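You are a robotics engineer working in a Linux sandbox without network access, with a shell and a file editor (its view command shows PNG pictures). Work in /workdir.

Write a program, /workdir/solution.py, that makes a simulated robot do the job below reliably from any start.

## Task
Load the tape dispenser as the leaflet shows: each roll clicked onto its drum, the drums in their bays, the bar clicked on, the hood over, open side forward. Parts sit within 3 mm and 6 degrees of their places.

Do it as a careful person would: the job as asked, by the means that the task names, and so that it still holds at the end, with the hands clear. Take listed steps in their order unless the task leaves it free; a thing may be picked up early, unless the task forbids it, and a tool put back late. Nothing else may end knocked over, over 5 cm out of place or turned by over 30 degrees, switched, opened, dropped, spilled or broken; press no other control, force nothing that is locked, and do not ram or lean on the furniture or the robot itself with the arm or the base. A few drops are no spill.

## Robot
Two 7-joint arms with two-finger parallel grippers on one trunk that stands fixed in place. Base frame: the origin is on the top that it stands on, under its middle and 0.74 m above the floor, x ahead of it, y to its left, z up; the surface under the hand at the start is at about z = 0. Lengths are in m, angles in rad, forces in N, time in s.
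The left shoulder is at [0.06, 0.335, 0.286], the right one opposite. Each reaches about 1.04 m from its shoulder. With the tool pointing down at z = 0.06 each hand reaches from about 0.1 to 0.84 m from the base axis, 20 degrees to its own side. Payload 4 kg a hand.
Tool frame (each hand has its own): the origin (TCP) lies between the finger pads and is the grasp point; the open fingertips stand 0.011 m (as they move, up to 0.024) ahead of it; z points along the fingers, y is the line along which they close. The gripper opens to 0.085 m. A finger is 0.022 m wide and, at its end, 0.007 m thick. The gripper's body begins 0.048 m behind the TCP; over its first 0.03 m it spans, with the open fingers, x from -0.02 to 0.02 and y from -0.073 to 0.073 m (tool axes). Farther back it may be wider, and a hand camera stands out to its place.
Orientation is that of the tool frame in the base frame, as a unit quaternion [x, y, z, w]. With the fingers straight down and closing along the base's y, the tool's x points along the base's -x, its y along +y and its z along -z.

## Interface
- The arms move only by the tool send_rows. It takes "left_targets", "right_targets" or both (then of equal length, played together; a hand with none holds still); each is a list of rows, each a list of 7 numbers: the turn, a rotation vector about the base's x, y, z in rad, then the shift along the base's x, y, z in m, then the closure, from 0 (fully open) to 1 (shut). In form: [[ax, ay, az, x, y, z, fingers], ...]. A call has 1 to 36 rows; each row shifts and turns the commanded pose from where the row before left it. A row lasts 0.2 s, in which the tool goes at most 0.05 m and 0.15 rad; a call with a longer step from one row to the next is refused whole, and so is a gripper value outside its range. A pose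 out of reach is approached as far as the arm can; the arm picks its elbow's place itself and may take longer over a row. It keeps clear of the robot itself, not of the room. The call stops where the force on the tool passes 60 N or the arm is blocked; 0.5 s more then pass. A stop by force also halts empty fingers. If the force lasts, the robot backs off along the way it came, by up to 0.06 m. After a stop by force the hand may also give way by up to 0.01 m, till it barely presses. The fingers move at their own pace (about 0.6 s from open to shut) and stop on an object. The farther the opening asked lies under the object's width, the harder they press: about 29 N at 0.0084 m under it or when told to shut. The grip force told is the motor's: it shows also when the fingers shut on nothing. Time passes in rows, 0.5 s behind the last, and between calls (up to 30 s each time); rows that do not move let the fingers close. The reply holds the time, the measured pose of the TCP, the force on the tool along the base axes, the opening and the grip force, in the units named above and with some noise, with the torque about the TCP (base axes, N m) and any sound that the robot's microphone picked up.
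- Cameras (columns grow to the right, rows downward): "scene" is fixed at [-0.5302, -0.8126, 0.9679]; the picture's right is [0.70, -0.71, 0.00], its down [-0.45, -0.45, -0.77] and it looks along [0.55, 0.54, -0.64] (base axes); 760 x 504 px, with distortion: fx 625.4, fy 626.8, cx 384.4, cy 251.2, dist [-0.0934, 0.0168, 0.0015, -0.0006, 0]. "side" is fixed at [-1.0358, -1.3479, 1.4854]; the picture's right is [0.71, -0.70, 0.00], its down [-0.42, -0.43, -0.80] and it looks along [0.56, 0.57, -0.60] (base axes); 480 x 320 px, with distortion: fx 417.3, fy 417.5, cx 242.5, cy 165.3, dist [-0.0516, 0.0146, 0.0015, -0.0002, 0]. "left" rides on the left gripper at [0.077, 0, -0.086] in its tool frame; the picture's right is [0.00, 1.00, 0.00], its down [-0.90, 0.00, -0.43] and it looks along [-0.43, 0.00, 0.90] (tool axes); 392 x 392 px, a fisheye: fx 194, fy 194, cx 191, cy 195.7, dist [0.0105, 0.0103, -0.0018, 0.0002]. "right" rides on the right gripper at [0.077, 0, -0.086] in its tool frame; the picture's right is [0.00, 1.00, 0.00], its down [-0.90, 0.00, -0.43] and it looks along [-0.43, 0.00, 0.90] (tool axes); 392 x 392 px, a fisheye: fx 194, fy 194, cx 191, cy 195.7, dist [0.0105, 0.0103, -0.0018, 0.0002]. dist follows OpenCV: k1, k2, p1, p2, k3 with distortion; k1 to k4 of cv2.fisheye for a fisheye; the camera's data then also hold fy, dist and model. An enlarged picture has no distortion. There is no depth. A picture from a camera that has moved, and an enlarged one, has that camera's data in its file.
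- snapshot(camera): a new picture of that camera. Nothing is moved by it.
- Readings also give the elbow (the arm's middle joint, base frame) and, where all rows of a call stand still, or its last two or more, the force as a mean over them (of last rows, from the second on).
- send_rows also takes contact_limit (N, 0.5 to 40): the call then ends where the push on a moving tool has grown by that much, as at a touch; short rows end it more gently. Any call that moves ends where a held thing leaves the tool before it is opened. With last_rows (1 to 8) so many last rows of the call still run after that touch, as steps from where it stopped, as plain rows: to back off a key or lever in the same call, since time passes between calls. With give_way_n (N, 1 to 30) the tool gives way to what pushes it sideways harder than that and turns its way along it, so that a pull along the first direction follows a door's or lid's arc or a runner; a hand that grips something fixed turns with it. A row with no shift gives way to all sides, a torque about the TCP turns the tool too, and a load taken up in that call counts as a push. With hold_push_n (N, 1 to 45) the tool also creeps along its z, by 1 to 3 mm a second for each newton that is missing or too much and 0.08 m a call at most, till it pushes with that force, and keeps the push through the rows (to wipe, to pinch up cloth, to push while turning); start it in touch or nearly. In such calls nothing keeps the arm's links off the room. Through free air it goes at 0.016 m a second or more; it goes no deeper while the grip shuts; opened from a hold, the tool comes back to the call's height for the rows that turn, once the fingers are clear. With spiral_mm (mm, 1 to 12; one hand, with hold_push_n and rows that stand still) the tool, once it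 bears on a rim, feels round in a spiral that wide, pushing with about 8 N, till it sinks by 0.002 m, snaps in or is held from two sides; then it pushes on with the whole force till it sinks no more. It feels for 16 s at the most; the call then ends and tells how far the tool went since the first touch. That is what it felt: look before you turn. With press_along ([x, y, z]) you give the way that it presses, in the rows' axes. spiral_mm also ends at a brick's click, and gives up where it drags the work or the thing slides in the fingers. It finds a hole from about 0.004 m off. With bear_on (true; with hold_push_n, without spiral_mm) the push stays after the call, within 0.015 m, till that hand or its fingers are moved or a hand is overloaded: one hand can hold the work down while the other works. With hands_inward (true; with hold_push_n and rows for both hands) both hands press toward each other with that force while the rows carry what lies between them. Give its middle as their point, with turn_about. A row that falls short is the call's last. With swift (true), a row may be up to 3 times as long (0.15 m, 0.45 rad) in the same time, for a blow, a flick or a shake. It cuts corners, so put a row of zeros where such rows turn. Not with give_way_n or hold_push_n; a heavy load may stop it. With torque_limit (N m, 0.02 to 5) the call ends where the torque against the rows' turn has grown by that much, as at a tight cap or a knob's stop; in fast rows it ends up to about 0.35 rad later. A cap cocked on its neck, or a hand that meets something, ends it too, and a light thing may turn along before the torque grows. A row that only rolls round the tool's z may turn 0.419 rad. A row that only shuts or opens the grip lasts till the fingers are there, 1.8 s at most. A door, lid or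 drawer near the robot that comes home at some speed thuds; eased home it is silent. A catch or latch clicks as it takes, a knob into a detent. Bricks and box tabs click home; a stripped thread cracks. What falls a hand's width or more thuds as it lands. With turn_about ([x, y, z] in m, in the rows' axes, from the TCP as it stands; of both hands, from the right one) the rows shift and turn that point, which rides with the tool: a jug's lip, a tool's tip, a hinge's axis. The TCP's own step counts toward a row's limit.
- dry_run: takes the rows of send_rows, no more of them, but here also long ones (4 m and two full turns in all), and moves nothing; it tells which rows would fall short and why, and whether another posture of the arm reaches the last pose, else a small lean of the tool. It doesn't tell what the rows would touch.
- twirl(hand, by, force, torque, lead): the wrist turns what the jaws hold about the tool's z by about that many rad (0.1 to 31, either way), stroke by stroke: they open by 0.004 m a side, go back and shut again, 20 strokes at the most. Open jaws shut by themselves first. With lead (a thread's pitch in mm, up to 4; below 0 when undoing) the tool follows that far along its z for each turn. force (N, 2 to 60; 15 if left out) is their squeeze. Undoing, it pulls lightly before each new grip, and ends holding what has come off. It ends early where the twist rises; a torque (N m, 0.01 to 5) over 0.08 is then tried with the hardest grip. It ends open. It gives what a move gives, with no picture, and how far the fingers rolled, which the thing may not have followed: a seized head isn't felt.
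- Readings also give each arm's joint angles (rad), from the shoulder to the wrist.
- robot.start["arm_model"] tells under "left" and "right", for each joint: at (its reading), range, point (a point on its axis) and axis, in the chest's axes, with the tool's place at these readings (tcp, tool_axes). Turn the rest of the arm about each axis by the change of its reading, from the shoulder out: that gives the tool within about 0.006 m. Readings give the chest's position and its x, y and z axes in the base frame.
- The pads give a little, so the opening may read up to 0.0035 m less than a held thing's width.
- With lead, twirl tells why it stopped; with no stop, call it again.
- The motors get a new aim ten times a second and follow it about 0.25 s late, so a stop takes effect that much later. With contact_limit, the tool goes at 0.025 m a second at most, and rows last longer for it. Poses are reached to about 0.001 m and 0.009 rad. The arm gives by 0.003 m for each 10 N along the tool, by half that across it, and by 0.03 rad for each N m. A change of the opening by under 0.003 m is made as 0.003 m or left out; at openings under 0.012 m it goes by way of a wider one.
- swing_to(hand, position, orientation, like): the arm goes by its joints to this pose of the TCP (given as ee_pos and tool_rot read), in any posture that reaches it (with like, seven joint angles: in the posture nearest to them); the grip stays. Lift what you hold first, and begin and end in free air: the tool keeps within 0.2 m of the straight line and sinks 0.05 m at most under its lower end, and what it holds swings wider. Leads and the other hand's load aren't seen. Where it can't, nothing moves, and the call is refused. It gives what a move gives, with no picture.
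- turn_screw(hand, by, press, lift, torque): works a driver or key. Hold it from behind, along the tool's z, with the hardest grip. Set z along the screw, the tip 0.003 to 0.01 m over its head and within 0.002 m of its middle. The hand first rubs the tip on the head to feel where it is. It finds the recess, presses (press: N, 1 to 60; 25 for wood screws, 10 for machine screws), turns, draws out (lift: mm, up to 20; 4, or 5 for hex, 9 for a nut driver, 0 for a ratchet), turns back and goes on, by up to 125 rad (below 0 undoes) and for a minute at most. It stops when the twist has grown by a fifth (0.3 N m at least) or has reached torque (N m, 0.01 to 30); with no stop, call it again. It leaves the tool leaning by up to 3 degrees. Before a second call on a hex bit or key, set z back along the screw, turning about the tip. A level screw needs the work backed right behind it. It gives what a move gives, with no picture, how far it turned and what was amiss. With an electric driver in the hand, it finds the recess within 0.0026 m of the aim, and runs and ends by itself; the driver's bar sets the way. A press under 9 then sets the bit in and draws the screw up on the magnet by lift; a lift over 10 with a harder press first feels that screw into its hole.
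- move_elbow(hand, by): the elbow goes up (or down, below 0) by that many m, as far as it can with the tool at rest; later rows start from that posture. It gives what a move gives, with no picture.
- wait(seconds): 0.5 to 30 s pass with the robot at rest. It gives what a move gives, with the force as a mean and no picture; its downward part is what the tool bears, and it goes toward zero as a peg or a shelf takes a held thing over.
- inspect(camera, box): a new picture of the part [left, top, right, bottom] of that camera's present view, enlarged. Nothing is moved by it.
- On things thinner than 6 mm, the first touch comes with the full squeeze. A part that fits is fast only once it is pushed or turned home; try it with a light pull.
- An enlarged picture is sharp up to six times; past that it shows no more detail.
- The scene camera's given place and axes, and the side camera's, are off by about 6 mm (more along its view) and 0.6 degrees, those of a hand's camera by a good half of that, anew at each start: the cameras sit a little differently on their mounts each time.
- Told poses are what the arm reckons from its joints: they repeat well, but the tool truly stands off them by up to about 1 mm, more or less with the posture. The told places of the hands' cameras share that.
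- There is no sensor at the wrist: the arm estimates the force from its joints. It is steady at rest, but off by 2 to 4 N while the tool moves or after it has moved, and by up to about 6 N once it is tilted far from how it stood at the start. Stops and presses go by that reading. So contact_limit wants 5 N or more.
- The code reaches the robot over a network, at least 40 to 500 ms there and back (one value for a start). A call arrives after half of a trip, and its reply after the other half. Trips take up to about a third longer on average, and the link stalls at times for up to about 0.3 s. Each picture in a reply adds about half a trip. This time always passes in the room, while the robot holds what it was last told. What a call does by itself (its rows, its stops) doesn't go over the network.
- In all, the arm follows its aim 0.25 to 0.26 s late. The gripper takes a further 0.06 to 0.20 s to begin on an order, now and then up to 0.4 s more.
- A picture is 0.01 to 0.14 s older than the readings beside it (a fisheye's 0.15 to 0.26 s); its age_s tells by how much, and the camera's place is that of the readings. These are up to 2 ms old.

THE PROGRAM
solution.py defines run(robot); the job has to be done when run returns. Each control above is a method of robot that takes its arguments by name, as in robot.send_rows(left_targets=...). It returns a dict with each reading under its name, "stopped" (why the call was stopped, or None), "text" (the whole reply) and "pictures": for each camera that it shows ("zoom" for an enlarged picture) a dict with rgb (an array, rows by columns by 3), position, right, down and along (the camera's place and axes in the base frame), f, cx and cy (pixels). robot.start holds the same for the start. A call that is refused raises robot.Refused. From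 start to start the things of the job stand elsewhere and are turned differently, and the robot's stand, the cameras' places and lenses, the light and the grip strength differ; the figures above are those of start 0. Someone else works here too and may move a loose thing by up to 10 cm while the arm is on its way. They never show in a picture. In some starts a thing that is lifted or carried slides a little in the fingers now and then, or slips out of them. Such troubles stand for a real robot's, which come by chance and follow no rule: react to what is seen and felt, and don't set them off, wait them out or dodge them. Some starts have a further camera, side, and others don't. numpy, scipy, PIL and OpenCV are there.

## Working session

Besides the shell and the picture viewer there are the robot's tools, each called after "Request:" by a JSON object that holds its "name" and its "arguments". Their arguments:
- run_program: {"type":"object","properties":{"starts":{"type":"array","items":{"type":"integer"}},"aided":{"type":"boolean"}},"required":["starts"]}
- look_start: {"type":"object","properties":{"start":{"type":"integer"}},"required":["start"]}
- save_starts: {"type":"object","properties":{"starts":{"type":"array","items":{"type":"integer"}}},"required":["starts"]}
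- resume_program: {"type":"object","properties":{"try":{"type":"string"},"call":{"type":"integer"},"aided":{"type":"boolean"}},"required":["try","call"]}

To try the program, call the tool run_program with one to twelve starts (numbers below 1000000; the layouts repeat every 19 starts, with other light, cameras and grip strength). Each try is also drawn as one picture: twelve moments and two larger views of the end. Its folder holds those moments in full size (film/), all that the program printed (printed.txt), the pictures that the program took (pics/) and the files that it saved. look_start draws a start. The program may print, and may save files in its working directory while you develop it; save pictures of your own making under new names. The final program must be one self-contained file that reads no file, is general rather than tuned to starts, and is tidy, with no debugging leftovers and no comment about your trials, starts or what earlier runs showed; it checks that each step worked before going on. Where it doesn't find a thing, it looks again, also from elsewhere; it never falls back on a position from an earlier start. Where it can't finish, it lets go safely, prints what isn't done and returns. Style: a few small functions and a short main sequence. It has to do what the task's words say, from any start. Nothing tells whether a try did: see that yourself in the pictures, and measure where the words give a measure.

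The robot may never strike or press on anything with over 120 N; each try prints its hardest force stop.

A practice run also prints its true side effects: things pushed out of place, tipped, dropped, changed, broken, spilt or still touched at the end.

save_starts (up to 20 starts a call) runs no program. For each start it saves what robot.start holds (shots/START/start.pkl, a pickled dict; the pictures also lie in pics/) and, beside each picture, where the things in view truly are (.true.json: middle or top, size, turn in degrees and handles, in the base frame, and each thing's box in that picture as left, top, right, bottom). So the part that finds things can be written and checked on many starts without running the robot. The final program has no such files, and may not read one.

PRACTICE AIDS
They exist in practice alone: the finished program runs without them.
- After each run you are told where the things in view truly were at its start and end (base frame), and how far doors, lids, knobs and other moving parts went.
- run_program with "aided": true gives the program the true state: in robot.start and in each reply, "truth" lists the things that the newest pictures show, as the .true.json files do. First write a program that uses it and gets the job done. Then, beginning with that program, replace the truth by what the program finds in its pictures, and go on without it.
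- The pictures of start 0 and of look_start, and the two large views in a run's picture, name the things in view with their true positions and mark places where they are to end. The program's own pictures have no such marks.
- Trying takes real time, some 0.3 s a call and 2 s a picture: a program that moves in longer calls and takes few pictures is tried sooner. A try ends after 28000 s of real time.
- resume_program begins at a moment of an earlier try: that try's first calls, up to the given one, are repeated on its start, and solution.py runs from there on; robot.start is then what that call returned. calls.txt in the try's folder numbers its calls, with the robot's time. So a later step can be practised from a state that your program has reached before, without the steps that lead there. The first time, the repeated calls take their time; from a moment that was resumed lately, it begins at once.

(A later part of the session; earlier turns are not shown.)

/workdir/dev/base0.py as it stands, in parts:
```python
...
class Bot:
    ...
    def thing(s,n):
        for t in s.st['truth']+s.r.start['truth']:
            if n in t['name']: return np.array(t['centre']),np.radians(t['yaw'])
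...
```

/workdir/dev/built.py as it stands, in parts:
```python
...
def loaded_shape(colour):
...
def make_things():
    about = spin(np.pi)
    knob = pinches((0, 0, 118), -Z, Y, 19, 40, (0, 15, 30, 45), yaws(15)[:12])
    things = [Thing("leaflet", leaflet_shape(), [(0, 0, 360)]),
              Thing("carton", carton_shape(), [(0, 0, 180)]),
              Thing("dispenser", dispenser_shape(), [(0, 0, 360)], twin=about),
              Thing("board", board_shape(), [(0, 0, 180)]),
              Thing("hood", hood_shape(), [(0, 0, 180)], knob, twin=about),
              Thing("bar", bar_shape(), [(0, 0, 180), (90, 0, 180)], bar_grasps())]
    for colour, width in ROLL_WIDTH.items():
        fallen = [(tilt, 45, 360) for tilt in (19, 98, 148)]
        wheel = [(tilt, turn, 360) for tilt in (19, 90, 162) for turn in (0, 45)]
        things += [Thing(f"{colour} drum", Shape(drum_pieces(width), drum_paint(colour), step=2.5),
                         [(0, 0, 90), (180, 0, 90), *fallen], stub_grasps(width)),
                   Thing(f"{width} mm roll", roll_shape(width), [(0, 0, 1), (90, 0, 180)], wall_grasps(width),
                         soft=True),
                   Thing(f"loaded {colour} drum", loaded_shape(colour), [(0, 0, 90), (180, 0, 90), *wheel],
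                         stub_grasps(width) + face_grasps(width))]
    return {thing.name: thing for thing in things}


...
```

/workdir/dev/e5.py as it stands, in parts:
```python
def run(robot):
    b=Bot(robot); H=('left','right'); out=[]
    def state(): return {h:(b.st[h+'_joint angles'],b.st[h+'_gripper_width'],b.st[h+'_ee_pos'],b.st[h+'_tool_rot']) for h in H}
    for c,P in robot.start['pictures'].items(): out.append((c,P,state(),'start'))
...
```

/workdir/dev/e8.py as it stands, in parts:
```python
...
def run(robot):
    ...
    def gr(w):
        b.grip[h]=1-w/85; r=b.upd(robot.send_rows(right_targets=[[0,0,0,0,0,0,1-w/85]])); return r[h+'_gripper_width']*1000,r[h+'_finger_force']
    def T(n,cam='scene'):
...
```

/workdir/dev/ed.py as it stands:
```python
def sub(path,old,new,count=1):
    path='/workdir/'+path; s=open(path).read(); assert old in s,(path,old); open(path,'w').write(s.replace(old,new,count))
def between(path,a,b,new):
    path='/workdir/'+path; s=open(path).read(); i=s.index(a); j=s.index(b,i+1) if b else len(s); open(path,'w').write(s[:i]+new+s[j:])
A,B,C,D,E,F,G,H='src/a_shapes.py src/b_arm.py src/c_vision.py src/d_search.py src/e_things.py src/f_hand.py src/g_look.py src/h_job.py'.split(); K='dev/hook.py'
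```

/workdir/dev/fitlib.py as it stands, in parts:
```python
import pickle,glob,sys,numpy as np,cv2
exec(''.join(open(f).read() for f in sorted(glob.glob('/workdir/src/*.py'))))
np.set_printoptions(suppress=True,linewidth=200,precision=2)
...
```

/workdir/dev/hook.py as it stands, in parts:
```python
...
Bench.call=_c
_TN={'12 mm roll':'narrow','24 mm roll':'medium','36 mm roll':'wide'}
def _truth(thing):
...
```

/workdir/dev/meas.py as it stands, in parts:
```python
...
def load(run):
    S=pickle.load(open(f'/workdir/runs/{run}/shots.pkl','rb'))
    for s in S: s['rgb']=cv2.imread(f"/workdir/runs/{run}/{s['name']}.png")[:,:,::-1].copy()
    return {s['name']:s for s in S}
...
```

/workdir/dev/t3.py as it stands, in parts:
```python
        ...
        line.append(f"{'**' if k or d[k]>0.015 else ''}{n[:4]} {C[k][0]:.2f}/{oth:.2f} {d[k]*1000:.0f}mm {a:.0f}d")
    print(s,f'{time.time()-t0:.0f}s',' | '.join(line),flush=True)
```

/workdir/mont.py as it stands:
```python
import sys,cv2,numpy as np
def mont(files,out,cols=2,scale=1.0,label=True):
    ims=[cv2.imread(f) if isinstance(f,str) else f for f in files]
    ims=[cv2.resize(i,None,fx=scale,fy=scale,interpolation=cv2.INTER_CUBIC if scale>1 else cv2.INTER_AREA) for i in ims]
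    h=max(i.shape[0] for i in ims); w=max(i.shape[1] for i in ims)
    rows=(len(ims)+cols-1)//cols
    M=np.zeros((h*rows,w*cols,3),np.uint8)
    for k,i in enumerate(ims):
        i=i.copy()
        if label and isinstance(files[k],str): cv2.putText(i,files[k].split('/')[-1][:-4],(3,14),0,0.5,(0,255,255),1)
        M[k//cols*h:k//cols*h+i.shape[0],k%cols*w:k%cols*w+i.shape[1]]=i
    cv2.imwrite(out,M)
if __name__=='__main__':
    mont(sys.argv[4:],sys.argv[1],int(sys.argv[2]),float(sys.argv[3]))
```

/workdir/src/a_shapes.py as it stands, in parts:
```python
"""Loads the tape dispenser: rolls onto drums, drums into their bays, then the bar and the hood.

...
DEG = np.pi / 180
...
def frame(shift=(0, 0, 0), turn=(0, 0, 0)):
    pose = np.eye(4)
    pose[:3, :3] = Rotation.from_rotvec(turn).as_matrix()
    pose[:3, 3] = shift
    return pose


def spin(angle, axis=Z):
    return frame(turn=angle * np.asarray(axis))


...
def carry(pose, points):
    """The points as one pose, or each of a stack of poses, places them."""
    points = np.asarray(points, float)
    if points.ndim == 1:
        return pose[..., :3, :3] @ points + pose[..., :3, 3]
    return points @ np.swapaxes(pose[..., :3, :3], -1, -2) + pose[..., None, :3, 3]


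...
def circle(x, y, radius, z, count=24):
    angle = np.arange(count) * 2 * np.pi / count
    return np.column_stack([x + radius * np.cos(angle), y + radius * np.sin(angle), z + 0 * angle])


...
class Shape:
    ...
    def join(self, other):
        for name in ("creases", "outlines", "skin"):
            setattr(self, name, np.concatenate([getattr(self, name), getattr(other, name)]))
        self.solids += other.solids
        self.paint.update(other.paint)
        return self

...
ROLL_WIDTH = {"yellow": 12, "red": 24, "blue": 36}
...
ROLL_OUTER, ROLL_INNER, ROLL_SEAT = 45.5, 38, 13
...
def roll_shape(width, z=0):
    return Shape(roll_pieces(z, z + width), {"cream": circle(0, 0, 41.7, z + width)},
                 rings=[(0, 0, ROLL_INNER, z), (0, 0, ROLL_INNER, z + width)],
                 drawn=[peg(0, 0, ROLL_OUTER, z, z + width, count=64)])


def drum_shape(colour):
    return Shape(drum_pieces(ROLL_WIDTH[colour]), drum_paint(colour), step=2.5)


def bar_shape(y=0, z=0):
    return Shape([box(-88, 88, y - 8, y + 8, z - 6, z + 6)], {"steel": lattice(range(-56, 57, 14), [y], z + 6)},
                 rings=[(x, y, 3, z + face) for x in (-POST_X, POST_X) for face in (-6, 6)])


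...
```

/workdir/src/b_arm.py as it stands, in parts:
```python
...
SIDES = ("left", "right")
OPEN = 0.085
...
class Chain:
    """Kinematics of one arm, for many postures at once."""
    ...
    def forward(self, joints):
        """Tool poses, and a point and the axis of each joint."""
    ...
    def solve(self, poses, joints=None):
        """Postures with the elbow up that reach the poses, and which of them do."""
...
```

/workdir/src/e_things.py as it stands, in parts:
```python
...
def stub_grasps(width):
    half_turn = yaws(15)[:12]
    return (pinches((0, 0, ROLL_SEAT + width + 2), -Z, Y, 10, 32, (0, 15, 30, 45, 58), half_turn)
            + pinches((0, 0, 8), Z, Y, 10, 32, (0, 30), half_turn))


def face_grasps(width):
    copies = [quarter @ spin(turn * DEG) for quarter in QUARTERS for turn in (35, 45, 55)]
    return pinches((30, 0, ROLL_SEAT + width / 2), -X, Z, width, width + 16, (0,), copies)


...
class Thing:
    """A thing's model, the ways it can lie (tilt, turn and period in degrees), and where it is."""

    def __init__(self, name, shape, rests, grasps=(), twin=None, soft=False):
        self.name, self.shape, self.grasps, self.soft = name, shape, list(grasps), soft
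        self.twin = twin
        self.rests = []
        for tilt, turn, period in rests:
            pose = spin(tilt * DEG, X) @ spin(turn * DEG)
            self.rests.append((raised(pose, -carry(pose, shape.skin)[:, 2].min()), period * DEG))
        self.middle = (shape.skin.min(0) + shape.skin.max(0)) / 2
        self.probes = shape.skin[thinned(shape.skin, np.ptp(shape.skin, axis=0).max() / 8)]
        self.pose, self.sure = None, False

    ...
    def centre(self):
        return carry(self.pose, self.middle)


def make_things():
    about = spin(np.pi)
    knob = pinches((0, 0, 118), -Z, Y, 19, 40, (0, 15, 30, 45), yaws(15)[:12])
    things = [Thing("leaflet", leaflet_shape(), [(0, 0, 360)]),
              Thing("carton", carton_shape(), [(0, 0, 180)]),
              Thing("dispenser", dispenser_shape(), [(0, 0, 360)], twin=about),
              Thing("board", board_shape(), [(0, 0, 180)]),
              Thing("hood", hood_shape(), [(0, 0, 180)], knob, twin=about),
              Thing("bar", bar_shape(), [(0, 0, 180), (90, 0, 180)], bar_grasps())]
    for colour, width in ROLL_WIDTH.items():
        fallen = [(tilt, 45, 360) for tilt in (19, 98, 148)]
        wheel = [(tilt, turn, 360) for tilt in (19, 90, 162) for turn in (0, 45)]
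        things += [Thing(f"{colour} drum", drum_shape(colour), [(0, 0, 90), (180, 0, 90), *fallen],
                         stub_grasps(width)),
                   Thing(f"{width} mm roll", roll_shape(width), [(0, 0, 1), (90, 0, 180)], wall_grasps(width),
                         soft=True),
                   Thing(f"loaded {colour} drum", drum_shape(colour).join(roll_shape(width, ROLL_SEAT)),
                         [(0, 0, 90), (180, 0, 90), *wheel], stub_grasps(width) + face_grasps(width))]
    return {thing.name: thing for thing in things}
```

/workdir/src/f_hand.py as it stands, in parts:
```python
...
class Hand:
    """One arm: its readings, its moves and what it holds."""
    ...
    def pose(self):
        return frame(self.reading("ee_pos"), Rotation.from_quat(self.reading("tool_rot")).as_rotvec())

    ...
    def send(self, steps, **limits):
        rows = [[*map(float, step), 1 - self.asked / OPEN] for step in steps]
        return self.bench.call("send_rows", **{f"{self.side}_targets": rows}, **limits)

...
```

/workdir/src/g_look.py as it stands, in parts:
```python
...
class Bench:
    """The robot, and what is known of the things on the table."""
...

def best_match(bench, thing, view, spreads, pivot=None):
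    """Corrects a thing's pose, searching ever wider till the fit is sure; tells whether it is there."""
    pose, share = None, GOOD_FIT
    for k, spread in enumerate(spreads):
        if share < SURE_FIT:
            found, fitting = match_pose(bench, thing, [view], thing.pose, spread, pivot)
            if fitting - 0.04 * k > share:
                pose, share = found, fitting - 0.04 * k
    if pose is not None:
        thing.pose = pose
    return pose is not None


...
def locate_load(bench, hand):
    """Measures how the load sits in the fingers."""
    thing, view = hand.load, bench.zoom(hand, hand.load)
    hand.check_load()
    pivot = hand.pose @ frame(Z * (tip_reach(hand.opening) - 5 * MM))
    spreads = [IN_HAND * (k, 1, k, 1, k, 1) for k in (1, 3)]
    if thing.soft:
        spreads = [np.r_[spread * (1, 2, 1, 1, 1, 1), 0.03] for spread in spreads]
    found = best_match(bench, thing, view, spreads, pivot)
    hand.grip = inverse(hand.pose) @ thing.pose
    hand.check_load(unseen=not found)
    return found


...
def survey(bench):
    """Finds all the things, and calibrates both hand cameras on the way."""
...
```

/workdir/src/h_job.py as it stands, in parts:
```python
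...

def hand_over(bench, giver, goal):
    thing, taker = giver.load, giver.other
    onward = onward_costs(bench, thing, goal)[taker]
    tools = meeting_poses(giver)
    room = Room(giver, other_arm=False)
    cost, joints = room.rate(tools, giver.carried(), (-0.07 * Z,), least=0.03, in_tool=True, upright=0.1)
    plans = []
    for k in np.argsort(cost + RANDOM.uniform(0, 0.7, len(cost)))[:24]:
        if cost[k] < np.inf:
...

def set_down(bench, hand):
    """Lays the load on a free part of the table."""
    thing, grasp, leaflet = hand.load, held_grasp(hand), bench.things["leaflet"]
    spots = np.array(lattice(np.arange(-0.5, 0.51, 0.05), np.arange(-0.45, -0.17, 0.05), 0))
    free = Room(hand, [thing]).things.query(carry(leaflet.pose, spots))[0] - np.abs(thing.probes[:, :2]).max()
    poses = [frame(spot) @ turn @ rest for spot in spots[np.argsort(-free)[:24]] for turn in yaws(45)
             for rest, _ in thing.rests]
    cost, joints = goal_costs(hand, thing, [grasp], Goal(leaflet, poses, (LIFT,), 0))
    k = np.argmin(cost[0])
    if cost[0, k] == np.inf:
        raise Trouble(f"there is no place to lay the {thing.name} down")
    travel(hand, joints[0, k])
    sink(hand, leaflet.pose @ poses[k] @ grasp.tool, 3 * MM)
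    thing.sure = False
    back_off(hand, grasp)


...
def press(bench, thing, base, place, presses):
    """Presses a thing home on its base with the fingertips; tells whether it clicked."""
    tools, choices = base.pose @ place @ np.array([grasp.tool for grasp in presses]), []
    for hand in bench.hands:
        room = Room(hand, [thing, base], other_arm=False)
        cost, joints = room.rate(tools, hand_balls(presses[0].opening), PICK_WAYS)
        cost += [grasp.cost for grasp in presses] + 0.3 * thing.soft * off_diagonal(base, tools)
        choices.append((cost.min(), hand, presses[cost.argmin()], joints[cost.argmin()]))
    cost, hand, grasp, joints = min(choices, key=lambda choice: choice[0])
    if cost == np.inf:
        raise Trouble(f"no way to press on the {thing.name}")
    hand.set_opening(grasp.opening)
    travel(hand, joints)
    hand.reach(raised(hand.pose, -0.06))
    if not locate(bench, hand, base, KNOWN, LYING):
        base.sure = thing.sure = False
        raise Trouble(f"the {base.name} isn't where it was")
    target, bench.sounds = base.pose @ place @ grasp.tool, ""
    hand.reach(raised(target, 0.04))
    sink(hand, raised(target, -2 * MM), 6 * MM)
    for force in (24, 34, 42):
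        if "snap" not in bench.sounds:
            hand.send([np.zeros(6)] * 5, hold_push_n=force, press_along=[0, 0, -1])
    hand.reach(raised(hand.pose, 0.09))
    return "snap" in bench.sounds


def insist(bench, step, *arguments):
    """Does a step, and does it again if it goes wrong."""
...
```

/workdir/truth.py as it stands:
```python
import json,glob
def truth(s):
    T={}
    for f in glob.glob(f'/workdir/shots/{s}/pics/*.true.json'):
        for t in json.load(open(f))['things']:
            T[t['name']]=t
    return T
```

View /workdir/view/lay.png

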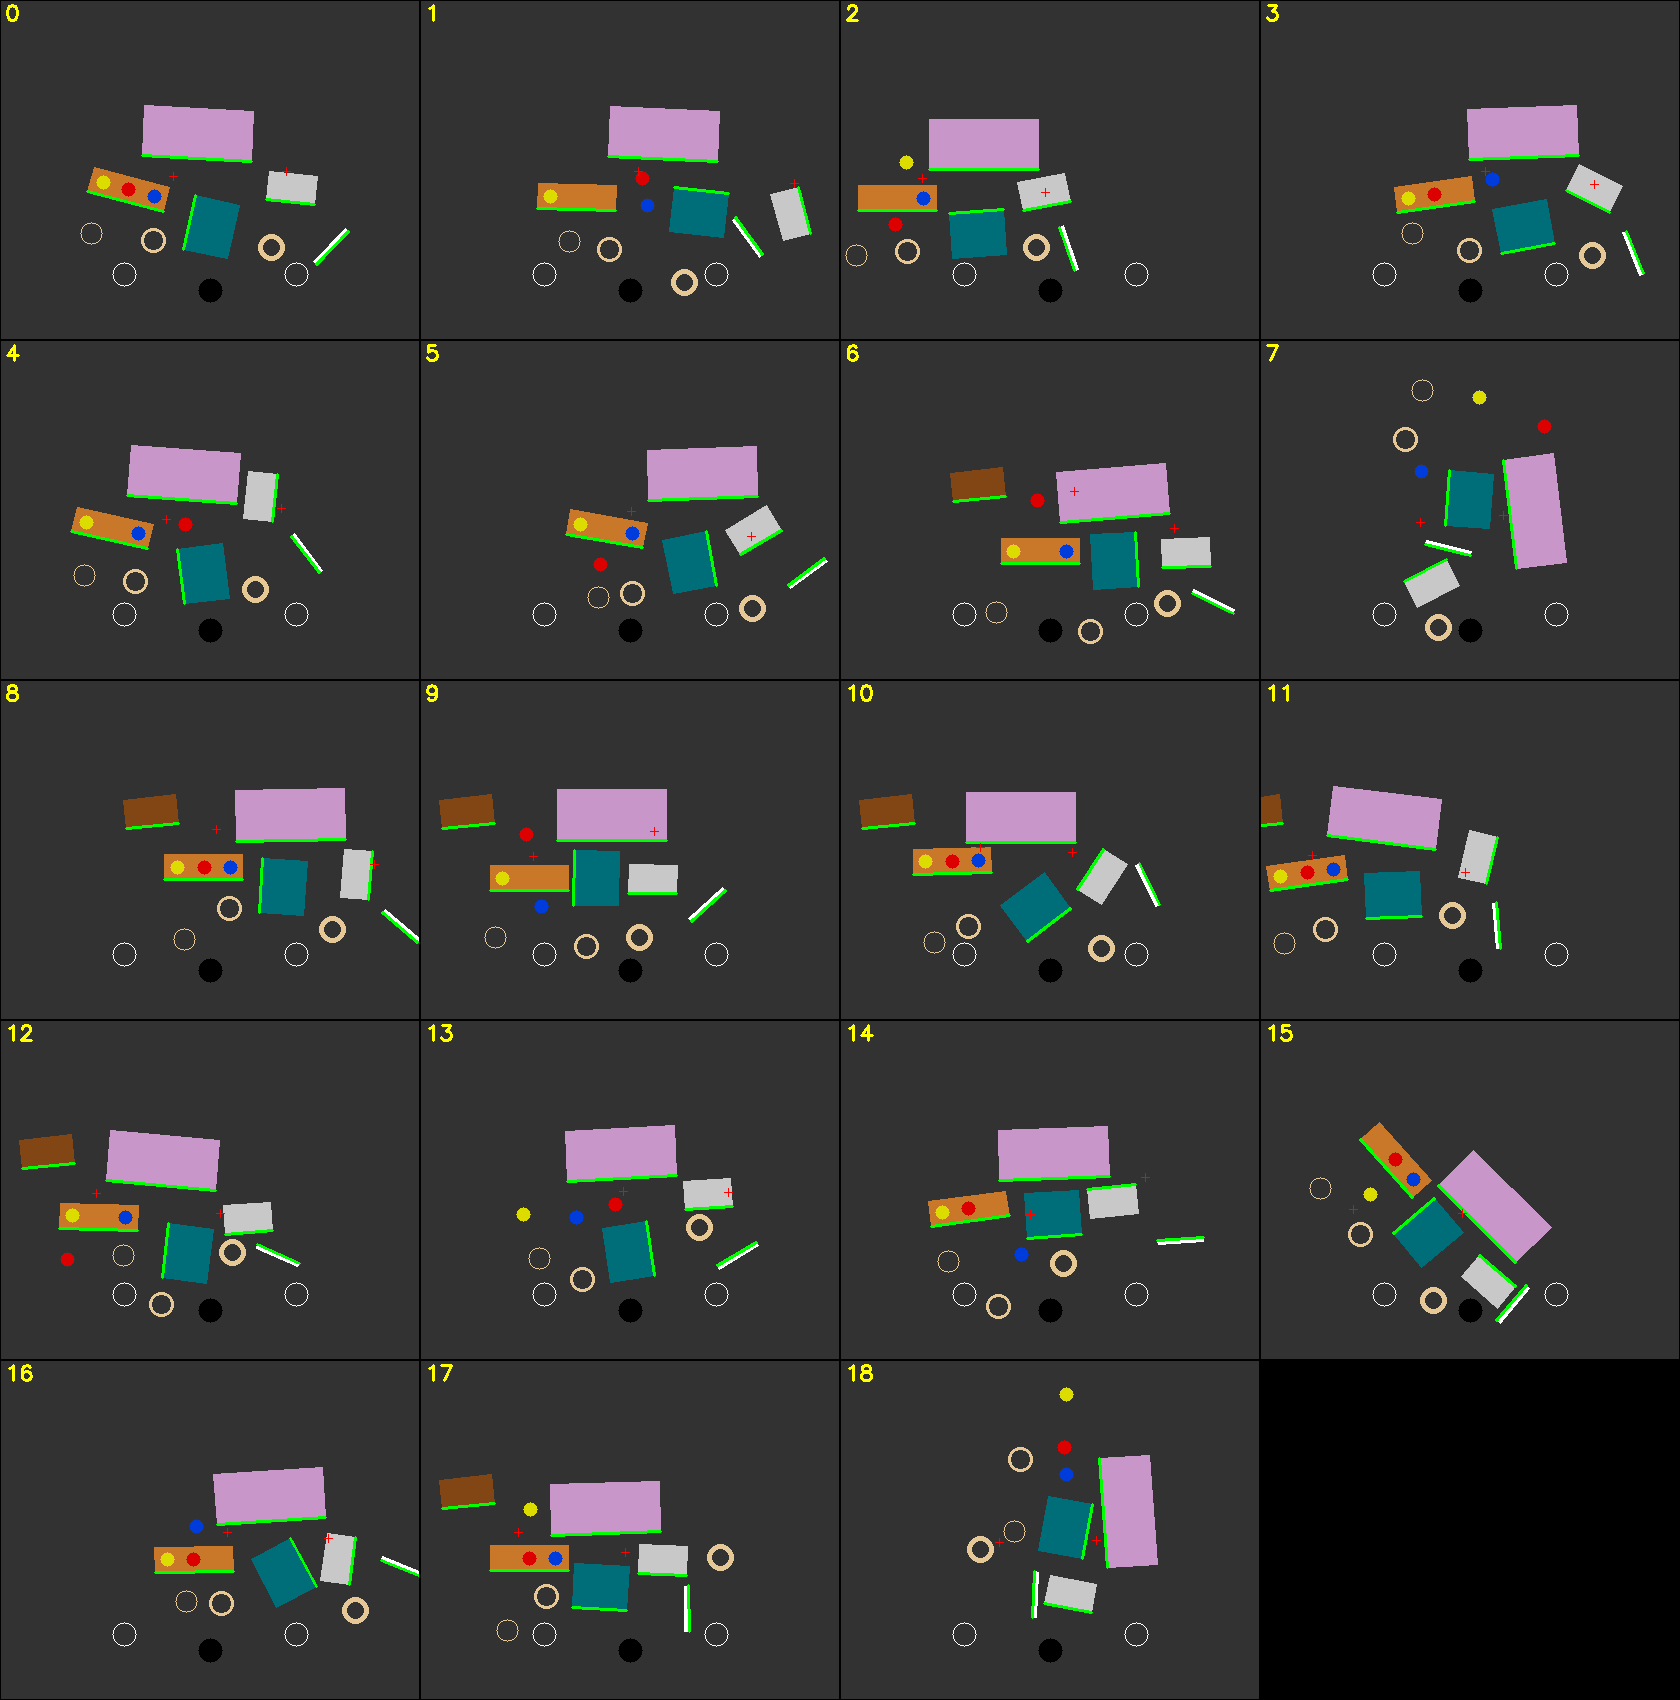

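```bash
cd /workdir; python3 - <<'E'
import sys,pickle,glob; sys.path.insert(0,'/workdir')
from truth import truth
L={}
for s in range(19):
    T=truth(s)
    for p in glob.glob(f'/workdir/runs/007_start{s}/survey.pkl'):
        t=pickle.load(open(p,'rb'))['truth']
        for n,x in (t.items() if isinstance(t,dict) else [(x['name'],x) for x in t]): T.setdefault(n,x)
    if len(T)<11 or 'loading board' not in T: print(s,[n for n in T], T.get('yellow drum',{}).get('centre'),T.get('yellow drum',{}).get('yaw'),T.get('blue drum',{}).get('centre'))
    L[s]={n:(t['centre'],t['yaw'],t['foot_top_z'][0]) for n,t in T.items()}
if 'loading board' not in L[13]:
    import numpy as np
    c,y,_=L[13]['yellow drum']; a=np.radians(y); L[13]['loading board']=([c[0]+.102*np.cos(a),c[1]+.102*np.sin(a),.007],y,0)
pickle.dump(L,open('/workdir/dev/layouts.pkl','wb'))
for s in (7,18): print(L[s])
E
cat > dev/sim.py <<'E'
"""sim.py STARTS [seed] [-v]: the planner on true poses with a kinematic robot"""
import sys,pickle,glob,time,numpy as np
exec(''.join(open(f).read() for f in sorted(glob.glob('/workdir/src/*.py'))))
np.set_printoptions(suppress=True,linewidth=200,precision=2)
LAY=pickle.load(open('/workdir/dev/layouts.pkl','rb')); V='-v' in sys.argv
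NAMES={'bench tape dispenser':'dispenser','clear dust hood':'hood','narrow tape roll':'12 mm roll','medium tape roll':'24 mm roll','wide tape roll':'36 mm roll','tape rest bar':'bar','loading board':'board','sealed tape carton':'carton'}
class Fake:
    class Refused(Exception): pass
    def __init__(s,n):
        s.start=pickle.load(open(f'/workdir/shots/{n}/start.pkl','rb')); s.ch={h:Chain(s.start,h) for h in SIDES}
        s.q={h:np.array(s.start[h+'_joint angles']) for h in SIDES}; s.w={h:OPEN for h in SIDES}; s.n=0
    def reply(s,**k):
        r=dict(stopped=None,**k); s.n+=1
        for h in SIDES:
            p=s.ch[h].forward(s.q[h])[0][0]
            r.update({h+'_ee_pos':p[:3,3],h+'_tool_rot':Rotation.from_matrix(p[:3,:3]).as_quat(),h+'_joint angles':s.q[h].copy(),h+'_gripper_width':s.w[h],h+'_finger_force':2})
        return r
    def swing_to(s,hand,like,**k): s.q[hand]=np.array(like); return s.reply()
    def send_rows(s,**k):
        for h in SIDES:
            if rows:=k.get(h+'_targets'):
                rows=np.array(rows); p=s.ch[h].forward(s.q[h])[0][0]; t=rows[:,:6].sum(0)
                if np.abs(t).max()>1e-6:
                    p[:3,:3]=Rotation.from_rotvec(t[:3]).as_matrix()@p[:3,:3]; p[:3,3]+=t[3:]; s.q[h]=s.ch[h].solve(p[None],s.q[h])[0][0]
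                if rows[-1,6]<1 or not s.grab: s.w[h]=(1-rows[-1,6])*OPEN
                else: s.w[h]=s.grab
        return s.reply(heard='snap' if 'hold_push_n' in k else None)
    grab=0
_th=Hand.take_hold
def _t(self,t,g):
    self.bench.robot.grab=g.width; _th(self,t,g); self.bench.robot.grab=0
    LOG.append(f"{self.side[0].upper()}{np.degrees(np.arccos(-self.pose[2,2])):.0f}")
Hand.take_hold=_t
def locate(bench,hand,thing,*a,**k):
    if thing.soft and hand.load is not thing and thing.centre[2]>thing.middle[2]+0.003 and not any(h.load is thing for h in bench.hands): pass
    return True
def locate_load(*a,**k): return True
def find(bench,thing): LOG.append('FIND '+thing.name); thing.sure=True
def _wrap(name,show):
    f=globals()[name]
    def g(*a,**k):
        x=show(*a,**k)
        if x: LOG.append(x)
        if V: _p(name,x)
        return f(*a,**k)
    globals()[name]=g
_p=print
def print(*a):
    LOG.append('!!'+str(a[0]).split(';')[0]); 
    if V: _p(*a)
    if sum(l.startswith('!!') for l in LOG)>5: raise RuntimeError('stuck')
sh=lambda t:t.name.replace('loaded ','+').replace(' drum','').replace(' mm roll','')
_wrap('pick',lambda b,t,*a,**k:'| '+sh(t)); _wrap('hand_over',lambda *a,**k:'>'); _wrap('set_down',lambda *a,**k:'down')
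_sink=sink
def sink(hand,t,s):
    x=f"v{np.degrees(np.arccos(-np.clip(t[2,2],-1,1))):.0f}" if hand.load else f"p{hand.side[0]}{np.degrees(np.arccos(-np.clip(t[2,2],-1,1))):.0f}"
    if LOG[-1][0]!=x[0]: LOG.append(x)
    return _sink(hand,t,s)
def setup(n,seed=0):
    r=Fake(n); b=Bench(r); b.state.update(r.reply()); rng=np.random.default_rng(seed*100+n)
    for name,(c,yaw,z) in LAY[n].items():
        t=b.things[NAMES.get(name,name)]; t.pose,t.sure=frame((c[0],c[1],z),Z*yaw*DEG),True
    if seed:
        for t in b.things.values():
            if t.grasps and t.pose is not None and t.pose[2,3]<0.002:
                tree=cKDTree(np.vstack([carry(o.pose,o.shape.skin)[:,:2] for o in b.things.values() if o.pose is not None and o is not t]+[circle(x,y,.05,0)[:,:2] for x,y in((.06,.335),(.06,-.335),(0,0))]))
                for _ in range(20):
                    a=rng.uniform(0,7); p=frame(rng.uniform(.03,.1)*np.array([np.cos(a),np.sin(a),0]))@t.pose@spin(rng.normal()*.3)
                    if tree.query(carry(p,t.shape.skin)[:,:2])[0].min()>.02 and p[0,3]>0: t.pose=p; break
    b.floor=FLOOR if 'FLOOR' in globals() else .125
    return b
if __name__=='__main__':
    seed=int(sys.argv[2]) if len(sys.argv)>2 and sys.argv[2].isdigit() else 0
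    for n in eval(sys.argv[1]):
        LOG=[]; b=setup(n,seed); t0=time.time()
        try:
            for st in [(fill_bay,c) for c in ROLL_WIDTH]+[(fit_bar,),(fit_hood,)]: insist(b,*st)
            res='OK'
        except (Trouble,RuntimeError) as e: res='FAIL'
        out=[x for i,x in enumerate(LOG) if not(x.startswith('!!') and x in LOG[:i])]
        _p(n,res,f'{time.time()-t0:.0f}s',' '.join(out),flush=True)
E
python3 - <<'E'
exec(open('/workdir/dev/ed.py').read())
sub(E,'''    def __init__(self, name, shape, rests, grasps=(), twin=None, soft=False):
        self.name, self.shape, self.grasps, self.soft = name, shape, list(grasps), soft
        self.twin = twin
''','''    def __init__(self, name, shape, rests, grasps=(), twin=None, soft=False, pinched=None):
        self.name, self.shape, self.grasps = name, shape, list(grasps)
        self.twin, self.soft, self.pinched = twin, soft, pinched
''')
sub(E,'''                   Thing(f"loaded {colour} drum", drum_shape(colour).join(roll_shape(width, ROLL_SEAT)),
                         [(0, 0, 90), (180, 0, 90), *wheel], stub_grasps(width) + face_grasps(width))]''','''                   Thing(f"loaded {colour} drum", loaded_shape(colour), [(0, 0, 90), (180, 0, 90), *wheel],
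                         stub_grasps(width) + face_grasps(width), pinched=loaded_shape(colour, 0.1))]''')
sub(A,'def bar_shape','''def loaded_shape(colour, pinch=0.0):
    """A drum with its roll, which a grip across its faces makes narrower by a share."""
    width = ROLL_WIDTH[colour]
    return drum_shape(colour).join(roll_shape(width * (1 - pinch), ROLL_SEAT + width * pinch / 2))


def bar_shape''')
sub(G,"def best_match(bench, thing, view, spreads, pivot=None):","def best_match(bench, thing, view, spreads, pivot=None, shape=None):")
sub(G,"thing.pose, spread, pivot)\n            if fitting","thing.pose, spread, pivot, shape)\n            if fitting")
sub(G,"found = best_match(bench, thing, view, spreads, pivot)","found = best_match(bench, thing, view, spreads, pivot, thing.pinched if abs(hand.grip[1, 2]) > 0.9 else None)")
E
(OMP_NUM_THREADS=1 timeout 570 python3 dev/sim.py "range(0,10)" > /tmp/s1.txt 2>&1 &) ; OMP_NUM_THREADS=1 timeout 570 python3 dev/sim.py "range(10,19)" > /tmp/s2.txt 2>&1; cat /tmp/s1.txt /tmp/s2.txt
```

```text
7 ['bench tape dispenser', 'yellow drum', 'red drum', 'blue drum', 'clear dust hood', 'narrow tape roll', 'medium tape roll', 'wide tape roll', 'tape rest bar', 'leaflet'] [0.895, -0.035, 0.023] 172.0 [0.612, 0.19, 0.031]
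13 ['bench tape dispenser', 'yellow drum', 'red drum', 'blue drum', 'clear dust hood', 'narrow tape roll', 'medium tape roll', 'wide tape roll', 'tape rest bar', 'leaflet'] [0.37, 0.411, 0.023] -93.0 [0.358, 0.207, 0.035]
18 ['bench tape dispenser', 'yellow drum', 'red drum', 'blue drum', 'clear dust hood', 'narrow tape roll', 'medium tape roll', 'wide tape roll', 'tape rest bar', 'leaflet'] [0.986, -0.062, 0.019] 93.0 [0.677, -0.06, 0.035]
{'bench tape dispenser': ([0.503, 0.004, 0.042], 176.0, 0.0), 'yellow drum': ([0.895, -0.035, 0.023], 172.0, 0.004), 'red drum': ([0.783, -0.283, 0.025], -163.0, 0.0), 'blue drum': ([0.612, 0.19, 0.031], -158.0, 0.0), 'clear dust hood': ([0.181, 0.148, 0.068], 117.0, 0.0), 'narrow tape roll': ([0.924, 0.185, 0.006], 50.0, 0.0), 'medium tape roll': ([0.736, 0.251, 0.012], 100.0, 0.0), 'wide tape roll': ([0.011, 0.123, 0.018], -154.0, 0.0), 'tape rest bar': ([0.319, 0.084, 0.006], -104.0, 0.0), 'leaflet': ([0.459, -0.248, 0.133], -173.0, 0.0)}
{'bench tape dispenser': ([0.473, -0.058, 0.042], -11.0, 0.0), 'yellow drum': ([0.986, -0.062, 0.019], 93.0, 0.0), 'red drum': ([0.779, -0.053, 0.029], -176.0, 0.004), 'blue drum': ([0.677, -0.06, 0.035], -176.0, 0.004), 'clear dust hood': ([0.217, -0.078, 0.068], -101.0, 0.0), 'narrow tape roll': ([0.458, 0.138, 0.006], 76.0, 0.0), 'medium tape roll': ([0.734, 0.117, 0.012], 17.0, 0.0), 'wide tape roll': ([0.387, 0.27, 0.018], -160.0, 0.0), 'tape rest bar': ([0.214, 0.058, 0.006], 177.0, 0.0), 'leaflet': ([0.534, -0.301, 0.133], -176.0, 0.0)}
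/workdir/dev/sim.py:32: RuntimeWarning: invalid value encountered in arccos
  LOG.append(f"{self.side[0].upper()}{np.degrees(np.arccos(-self.pose[2,2])):.0f}")
0 FAIL 6s | 12 L15 v15 pl0 | +yellow L0 !!the loaded yellow drum slipped out FIND loaded yellow drum | +yellow L0 FIND loaded yellow drum | +yellow L0 FIND loaded yellow drum | +yellow L0 FIND loaded yellow drum | +yellow Lnan FIND loaded yellow drum | +yellow Lnan
1 FAIL 7s | 12 Rnan v0 pl0 | +yellow L0 !!the loaded yellow drum slipped out FIND loaded yellow drum | +yellow L0 FIND loaded yellow drum | +yellow Lnan FIND loaded yellow drum | +yellow L0 FIND loaded yellow drum | +yellow L0 FIND loaded yellow drum | +yellow L0
2 FAIL 6s | yellow Lnan !!the yellow drum slipped out FIND yellow drum | yellow L0 FIND yellow drum | yellow L0 FIND yellow drum | yellow L0 FIND yellow drum | yellow L0 FIND yellow drum | yellow L0
3 FAIL 7s | 12 R0 v0 pr0 | +yellow R0 !!the loaded yellow drum slipped out FIND loaded yellow drum | +yellow R0 FIND loaded yellow drum | +yellow R0 FIND loaded yellow drum | +yellow R0 FIND loaded yellow drum | +yellow R0 FIND loaded yellow drum | +yellow Lnan
4 FAIL 6s | 12 L15 v15 pl0 | +yellow Lnan !!the loaded yellow drum slipped out FIND loaded yellow drum | +yellow L0 FIND loaded yellow drum | +yellow L0 FIND loaded yellow drum | +yellow L0 FIND loaded yellow drum | +yellow L0 FIND loaded yellow drum | +yellow Lnan
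5 FAIL 7s | 12 R0 v0 pr0 | +yellow Rnan !!the loaded yellow drum slipped out FIND loaded yellow drum | +yellow R0 FIND loaded yellow drum | +yellow R0 FIND loaded yellow drum | +yellow R0 FIND loaded yellow drum | +yellow R0 FIND loaded yellow drum | +yellow R0
6 FAIL 8s | 12 Rnan v0 pr0 | +yellow R0 !!the loaded yellow drum slipped out FIND loaded yellow drum | +yellow R0 FIND loaded yellow drum | +yellow R0 FIND loaded yellow drum | +yellow Rnan FIND loaded yellow drum | +yellow R0 FIND loaded yellow drum | +yellow R0
Traceback (most recent call last):
  File "/workdir/dev/sim.py", line 77, in <module>
    for st in [(fill_bay,c) for c in ROLL_WIDTH]+[(fit_bar,),(fit_hood,)]: insist(b,*st)
                                                                           ~~~~~~^^^^^^^
  File "<string>", line 1610, in insist
  File "<string>", line 1679, in fill_bay
  File "<string>", line 1660, in load_drum
  File "<string>", line 1645, in stand_in_board
ValueError: matmul: Input operand 0 does not have enough dimensions (has 0, gufunc core with signature (n?,k),(k,m?)->(n?,m?) requires 1)
/workdir/dev/sim.py:32: RuntimeWarning: invalid value encountered in arccos
  LOG.append(f"{self.side[0].upper()}{np.degrees(np.arccos(-self.pose[2,2])):.0f}")
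10 FAIL 6s | 12 L30 v30 pl0 | +yellow Lnan !!the loaded yellow drum slipped out FIND loaded yellow drum | +yellow Lnan FIND loaded yellow drum | +yellow L0 FIND loaded yellow drum | +yellow L0 FIND loaded yellow drum | +yellow L0 FIND loaded yellow drum | +yellow Lnan
11 FAIL 7s | 12 L0 v0 pl0 | +yellow Lnan !!the loaded yellow drum slipped out FIND loaded yellow drum | +yellow Lnan FIND loaded yellow drum | +yellow L0 FIND loaded yellow drum | +yellow Lnan FIND loaded yellow drum | +yellow L0 FIND loaded yellow drum | +yellow L0
12 FAIL 7s | 12 L30 v30 pl0 | +yellow L0 !!the loaded yellow drum slipped out FIND loaded yellow drum | +yellow L0 FIND loaded yellow drum | +yellow Lnan FIND loaded yellow drum | +yellow L0 FIND loaded yellow drum | +yellow L0 FIND loaded yellow drum | +yellow L0
13 FAIL 6s | 12 L30 v30 pl0 | +yellow L0 !!the loaded yellow drum slipped out FIND loaded yellow drum | +yellow Lnan FIND loaded yellow drum | +yellow Lnan FIND loaded yellow drum | +yellow Lnan FIND loaded yellow drum | +yellow L0 FIND loaded yellow drum | +yellow L0
14 FAIL 6s | 12 L30 v30 pl0 | +yellow L0 !!the loaded yellow drum slipped out FIND loaded yellow drum | +yellow L0 FIND loaded yellow drum | +yellow L0 FIND loaded yellow drum | +yellow L0 FIND loaded yellow drum | +yellow L0 FIND loaded yellow drum | +yellow Lnan
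15 FAIL 4s | yellow L0 !!the yellow drum slipped out FIND yellow drum | yellow Lnan FIND yellow drum | yellow L0 FIND yellow drum | yellow L0 FIND yellow drum | yellow L0 FIND yellow drum | yellow Lnan
16 FAIL 8s | 12 Rnan v0 pr0 | +yellow Rnan !!the loaded yellow drum slipped out FIND loaded yellow drum | +yellow Rnan FIND loaded yellow drum | +yellow R0 FIND loaded yellow drum | +yellow Rnan FIND loaded yellow drum | +yellow R0 FIND loaded yellow drum | +yellow R0
17 FAIL 5s | yellow L15 !!the yellow drum slipped out FIND yellow drum | yellow L15 FIND yellow drum | yellow L15 FIND yellow drum | yellow L15 FIND yellow drum | yellow L15 FIND yellow drum | yellow L0
Traceback (most recent call last):
  File "/workdir/dev/sim.py", line 77, in <module>
    for st in [(fill_bay,c) for c in ROLL_WIDTH]+[(fit_bar,),(fit_hood,)]: insist(b,*st)
                                                                           ~~~~~~^^^^^^^
  File "<string>", line 1610, in insist
  File "<string>", line 1679, in fill_bay
  File "<string>", line 1660, in load_drum
  File "<string>", line 1645, in stand_in_board
ValueError: matmul: Input operand 0 does not have enough dimensions (has 0, gufunc core with signature (n?,k),(k,m?)->(n?,m?) requires 1)
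```

```bash
cd /workdir; python3 mont.py view/m.png 3 0.6 shots/7/pics/*scene.png shots/13/pics/*scene.png shots/18/pics/*scene.png; sed -i 's/if rows\[-1,6\]<1 or not s.grab: s.w\[h\]=(1-rows\[-1,6\])\*OPEN/if rows[-1,6]<1: s.w[h]=(1-rows[-1,6])*OPEN/; s/                else: s.w\[h\]=s.grab/                elif s.grab: s.w[h]=s.grab/; s/np.arccos(-self.pose\[2,2\])/np.arccos(-np.clip(self.pose[2,2],-1,1))/' dev/sim.py
```

```text
(no output)
```

View /workdir/view/m.png

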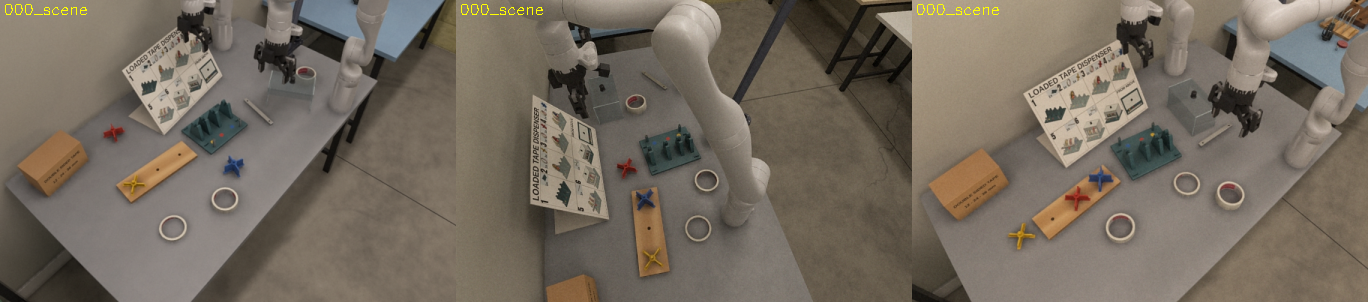

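```bash
cd /workdir; python3 - <<'E'
import pickle,numpy as np
L=pickle.load(open('/workdir/dev/layouts.pkl','rb'))
c,y,_=L[7]['yellow drum']; a=np.radians(y); L[7]['loading board']=([c[0]+.102*np.cos(a),c[1]+.102*np.sin(a),.007],y,0)
c,y,_=L[18]['red drum']; L[18]['loading board']=(c,y,0)
pickle.dump(L,open('/workdir/dev/layouts.pkl','wb'))
E
cat > dev/simall.sh <<'E'
#!/bin/bash
cd /workdir; export OMP_NUM_THREADS=1 OPENBLAS_NUM_THREADS=1
timeout 570 python3 dev/sim.py "range(0,10)" $1 > /tmp/s1.txt 2>&1 &
timeout 570 python3 dev/sim.py "range(10,19)" $1 > /tmp/s2.txt 2>&1; wait; cat /tmp/s1.txt /tmp/s2.txt | sed 's/yellow/Y/g; s/red/R/g; s/blue/B/g; s/ | /|/g' | cut -c1-400
E
chmod +x dev/simall.sh; dev/simall.sh
```

```text
0 FAIL 27s|12 L15 v15 pl0|+Y L0 > R80 v5|24 R0 v0 pl0|+R L0 > R46 v5|36 L0 v0 pl0|+B L0 > R80 v5|bar !!no way to carry the bar to its place|bar|bar|bar|bar|bar
1 FAIL 31s|12 R0 v0 pl0|+Y L0 > R46 v5|R R0 v0|24 R0 v0 pr0|+R R0 > L80 v5|B L0 v0|36 L0 v0 pl0|+B L0 > R80 v5|bar !!no way to carry the bar to its place|bar|bar|bar|bar|bar
2 FAIL 41s|Y L0 v0|12 L0 v0 pl0|+Y L0 > R80 v5|R L0 v0|24 L15 v15 pl0|+R L0 > R80 v5|36 L0 v0 pl0|+B L0 > R45 v5|bar !!no way to carry the bar to its place|bar|bar|bar|bar|bar
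3 FAIL 46s|12 R0 v0 pr0|+Y R0 > L80 v5|24 L0 v0 pl0|+R L0 > R80 v5|B R0 v0|36 R30 v30 pr0|+B R0 > L80 v5|bar !!no way to carry the bar to its place|bar|bar|bar|bar|bar
4 FAIL 27s|12 L15 v15 pl0|+Y L0 > R80 v5|R L0 v0|24 L30 v30 pl0|+R L0 > R46 v5|36 L0 v0 pl0|+B L0 > R45 v5|bar !!no way to carry the bar to its place|bar|bar|bar|bar|bar
5 FAIL 50s|12 R0 v0 pr0|+Y R0 > L80 v5|R L0 v0|24 L0 v0 pl0|+R R0 > L80 v5|36 R30 v30 pr0|+B R0 > !!no free way for the left arm > L80 v5|bar !!no way to carry the bar to its place|bar|bar|bar|bar
6 FAIL 66s|12 R0 v0 pr0|+Y R0 > L46 v5|R L15 v15|24 L0 v0 pl0|+R R0 > L81 v5|36 R30 v30 pr0|+B R0 > L80 v5|bar !!no way to carry the bar to its place|bar|bar|bar|bar|bar
7 FAIL 33s|12 L45 v45 pl45|+Y L45 > R70 v5|R R15 v15|24 L0 v0 pr15|+R R15 > L65 v5|B L15 v15|36 R0 v0 pr15|+B R15 > L72 v5|bar !!no way to carry the bar to its place|bar|bar|bar|bar|bar
8 FAIL 41s|12 R0 v0 pr0|+Y L0 > R80 v5|24 L0 v0 pl0|+R L0 > R80 v5|36 R30 v30 pr0|+B R0 > L80 v5|bar !!no way to carry the bar to its place|bar|bar|bar|bar|bar
9 FAIL 47s|12 L15 v15 pl0|+Y L0 > R80 v5|R L0 v0|24 R0 v0 pr0|+R L0 > R82 v5|B R15 v15|36 R15 v15 pl0|+B L0 > R45 v5|bar !!no way to carry the bar to its place|bar|bar|bar|bar|bar
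10 FAIL 37s|12 L30 v30 pl0|+Y L0 > R80 v5|24 R15 v15 pl0|+R L0 > R80 v5|36 L0 v0 pl0|+B L0 > R80 v5|bar !!no way to carry the bar to its place|bar|bar|bar|bar|bar
11 FAIL 24s|12 L0 v0 pl0|+Y L0 > !!no free way for the right arm > R80
12 FAIL 99s|12 L30 v30 pl0|+Y L0 > !!no free way for the right arm > R80 v5|R L15 v15|24 !!no free way for the left arm|24 L30 v30 pl0|+R L0 > R46 v5|36 L0 v0 pl0|+B L0 > R46 v5|bar !!no way to carry the bar to its place|bar|bar|bar
13 FAIL 35s|12 L30 v30 pl0|+Y L0 > R80 v5|R L0 v0|24 L30 v30 pl0|+R L0 > R80 v5|36 L0 v0 pl0|+B L0 > R46 v5|bar !!no way to carry the bar to its place|bar|bar|bar|bar|bar
14 FAIL 79s|12 L30 v30 pl0|+Y L0 > R80 v5|24 R0 v0 pl0|+R L0 > R80 v5|B R0 v0|36 R0 v0 pr0|+B R0 > !!no free way for the left arm > > L45 v5|bar !!no way to carry the bar to its place|bar|bar|bar
15 FAIL 37s|Y L0 v0|12 L0 v0 pl0|+Y L0 > R92 v5|24 L15 v15 pl0|+R L0 > R92 v5|36 R0 v0 pl0|+B L0 > R90 v5|bar !!no way to carry the bar to its place|bar|bar|bar|bar|bar
16 FAIL 50s|12 R0 v0 pr0|+Y R0 > L80 v5|24 L0 v0 pl0|+R R0 > L84 v5|B L0 v0|36 R15 v15 pr0|+B R0 > !!no free way for the left arm > L80 v5|bar !!no way to carry the bar to its place|bar|bar|bar|bar
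17 FAIL 37s|Y L15 v15|12 L30 v30 pl0|+Y L0 > R80 v5|24 R15 v15 pl0|+R L0 > R46 v5|36 R0 v0 pl0|+B L0 > R46 v5|bar !!no way to carry the bar to its place|bar|bar|bar|bar|bar
18 FAIL 67s|Y R58 v58|12 R30 v30 pr45|+Y R30 > L49 v5|24 L30 v30 pr15|+R R15 > L94 v5|36 R0 v0 pr0|+B R0 > !!no free way for the left arm > > L80 v5|bar !!no way to carry the bar to its place|bar|bar|bar
```

```bash
cd /workdir; sed -i "s/t.pose,t.sure=frame((c\[0\],c\[1\],z),Z\*yaw\*DEG),True/t.pose,t.sure=frame((c[0],c[1],z+.006*(t.name=='bar')),Z*yaw*DEG),True/; s/t.pose\[2,3\]<0.002/(t.pose[2,3]<0.002 or t.name=='bar')/; s/except (Trouble,RuntimeError) as e: res='FAIL'/except (Trouble,RuntimeError) as e: res='FAIL '+str(e)/" dev/sim.py; dev/simall.sh | sed 's/|12.*|bar/ bar/'; python3 dev/sim.py "[11]" -v | head -20
```

```text
0 OK 29s bar R30 v30 pr0|hood R0 v0
1 OK 28s bar R30 v30 pr0|hood R0 v0
2 OK 45s|Y L0 v0 bar R15 v15 pr0|hood R0 v0
3 OK 40s bar R30 v30 pl0|hood R0 v0
4 OK 34s bar R15 v15 pr0|hood R0 v0
5 OK 51s bar R15 v15 pl0|hood R0 v0
6 OK 44s bar R15 v15 pl15|hood R0 v0
7 OK 35s bar R30 v30 pr0|hood R0 v0
8 OK 38s bar R0 v0 pl0|hood R0 v0
9 OK 43s bar L0 v0 pl0|hood L0 v0
10 OK 40s bar R0 v0 pl0|hood R0 v0
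11 OK 34s bar R15 v15 pr0|hood L0 v0
12 OK 146s bar L15 v15 pr0|hood R0 v0
13 OK 96s bar R30 v30 pr0|hood R0 v0
14 OK 73s bar R15 v15 pl0|hood R0 v0
15 FAIL stuck 35s|Y L0 v0 bar
16 OK 43s bar R15 v15 pr0|hood R0 v0
17 OK 85s|Y L15 v15 bar L0 v0 pr0|hood L0 v0
Still running in the background as job /tmp/bash_jobs.1000/8f71bc4bab4a (pid 3999).
```

```bash
cd /workdir; kill -- -$(cat /tmp/bash_jobs.1000/8f71bc4bab4a/pid) 2>/dev/null; cut -c1-330 /tmp/s2.txt | grep "^1[258]"; grep -h "offsets" runs/022_start*/log.txt | awk '{if ($(NF-2)<8 && $(NF-1)<30 && $(NF-1)>-8) print}' | cut -c11- | awk '{k=$2; if(k=="loaded") k="L"; else if ($3=="drum") k="drum"; a[k]=a[k] " (" $(NF-2) "," $(NF-1) "," $NF ")"} END{for(k in a) print k,a[k]}'; grep -h -A3 "study .* roll" runs/022_start*/log.txt | grep -c . ; python3 - <<'E'
import re,glob
for f in sorted(glob.glob('/workdir/runs/022_start[1-5]/log.txt')):
    L=[l for l in open(f) if 'fit#' in l and 'roll' in l]; out=[]
    for i,l in enumerate(L[:-2]):
        if '*' not in l and '*' in L[i+1]:
            s=[float(re.search(r'share (\S+)',x)[1]) for x in L[i:i+3]]; out.append(f"{l.split()[2]}:{l.split()[5]}:{s[0]:.2f}+{s[0]-max(s[1:]):.2f}")
    print(out)
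E
```

```text
12 OK 146s | 12 L30 v30 pl0 | +yellow L0 > R80 v5 | red L15 v15 | 24 L30 !!no free way for the left arm v30 pl0 | +red L0 > R80 v5 | 36 L0 v0 pl0 | +blue L0 > R81 v5 | bar L15 v15 pr0 | hood R0 v0
15 FAIL stuck 35s | yellow L0 v0 | 12 L0 v0 pl0 | +yellow L0 > R92 v5 | 24 L15 v15 pl0 | +red L0 > R92 v5 | 36 R0 v0 pl0 | +blue L0 > R92 v5 | bar !!no way to carry the bar to its place | bar | bar | bar | bar | bar
drum  (1.2,-0.9,0.0) (1.2,-0.9,0.0) (0.2,1.3,0.5) (0.5,0.9,0.1) (0.2,0.0,0.2) (0.4,0.6,0.3) (7.6,1.2,0.4) (0.8,0.2,1.0) (0.3,-0.8,0.1) (0.3,-0.8,0.1) (0.2,-0.0,0.1) (0.2,-0.0,0.1) (1.0,1.1,0.2) (0.5,-2.4,0.1) (0.5,-2.4,0.1) (1.2,1.0,0.3) (0.3,-2.3,0.3) (0.3,-2.3,0.3) (0.9,0.1,0.3) (0.9,0.1,0.3) (0.7,0.8,0.3) (2.7,0.6,0.6) (2.7,0.6,0.6)
12  (0.4,-3.1,0.3) (0.5,-2.3,0.5) (0.8,-0.7,0.3) (0.9,-2.0,0.1) (0.1,-2.1,0.1)
24  (2.6,-2.4,14.7) (2.9,-3.8,14.4)
L  (0.3,1.0,0.1) (1.1,-0.2,1.2) (1.0,-0.3,1.0) (1.2,-1.0,0.6) (1.4,-0.4,0.8) (0.5,0.5,0.9) (0.5,0.2,0.5) (1.3,0.8,1.7) (0.8,-0.2,1.0) (0.4,0.3,0.4) (0.5,0.0,0.8) (1.8,-0.7,0.7) (0.5,0.3,0.8) (0.9,-0.9,0.6) (0.6,-0.9,0.9)
bar  (0.9,-0.5,0.3) (0.8,0.1,0.6) (0.0,0.1,1.7)
79
['12:l1:0.95+0.28', '24:l1:0.91+0.14', '36:l1:1.00+0.46']
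['12:l1:0.92+0.23', '24:l1:0.92+0.30', '36:r1:0.94+0.36']
['12:l1:0.80+0.19', '24:l1:0.86+0.09', '36:r1:0.94+0.49']
['12:l1:0.91+0.24', '24:r2:0.59+0.11', '36:r1:0.91+0.26', '36:r1:0.94+0.23']
['12:l1:0.95+0.27', '24:l1:0.91+0.27', '36:r1:0.98+0.37']
```

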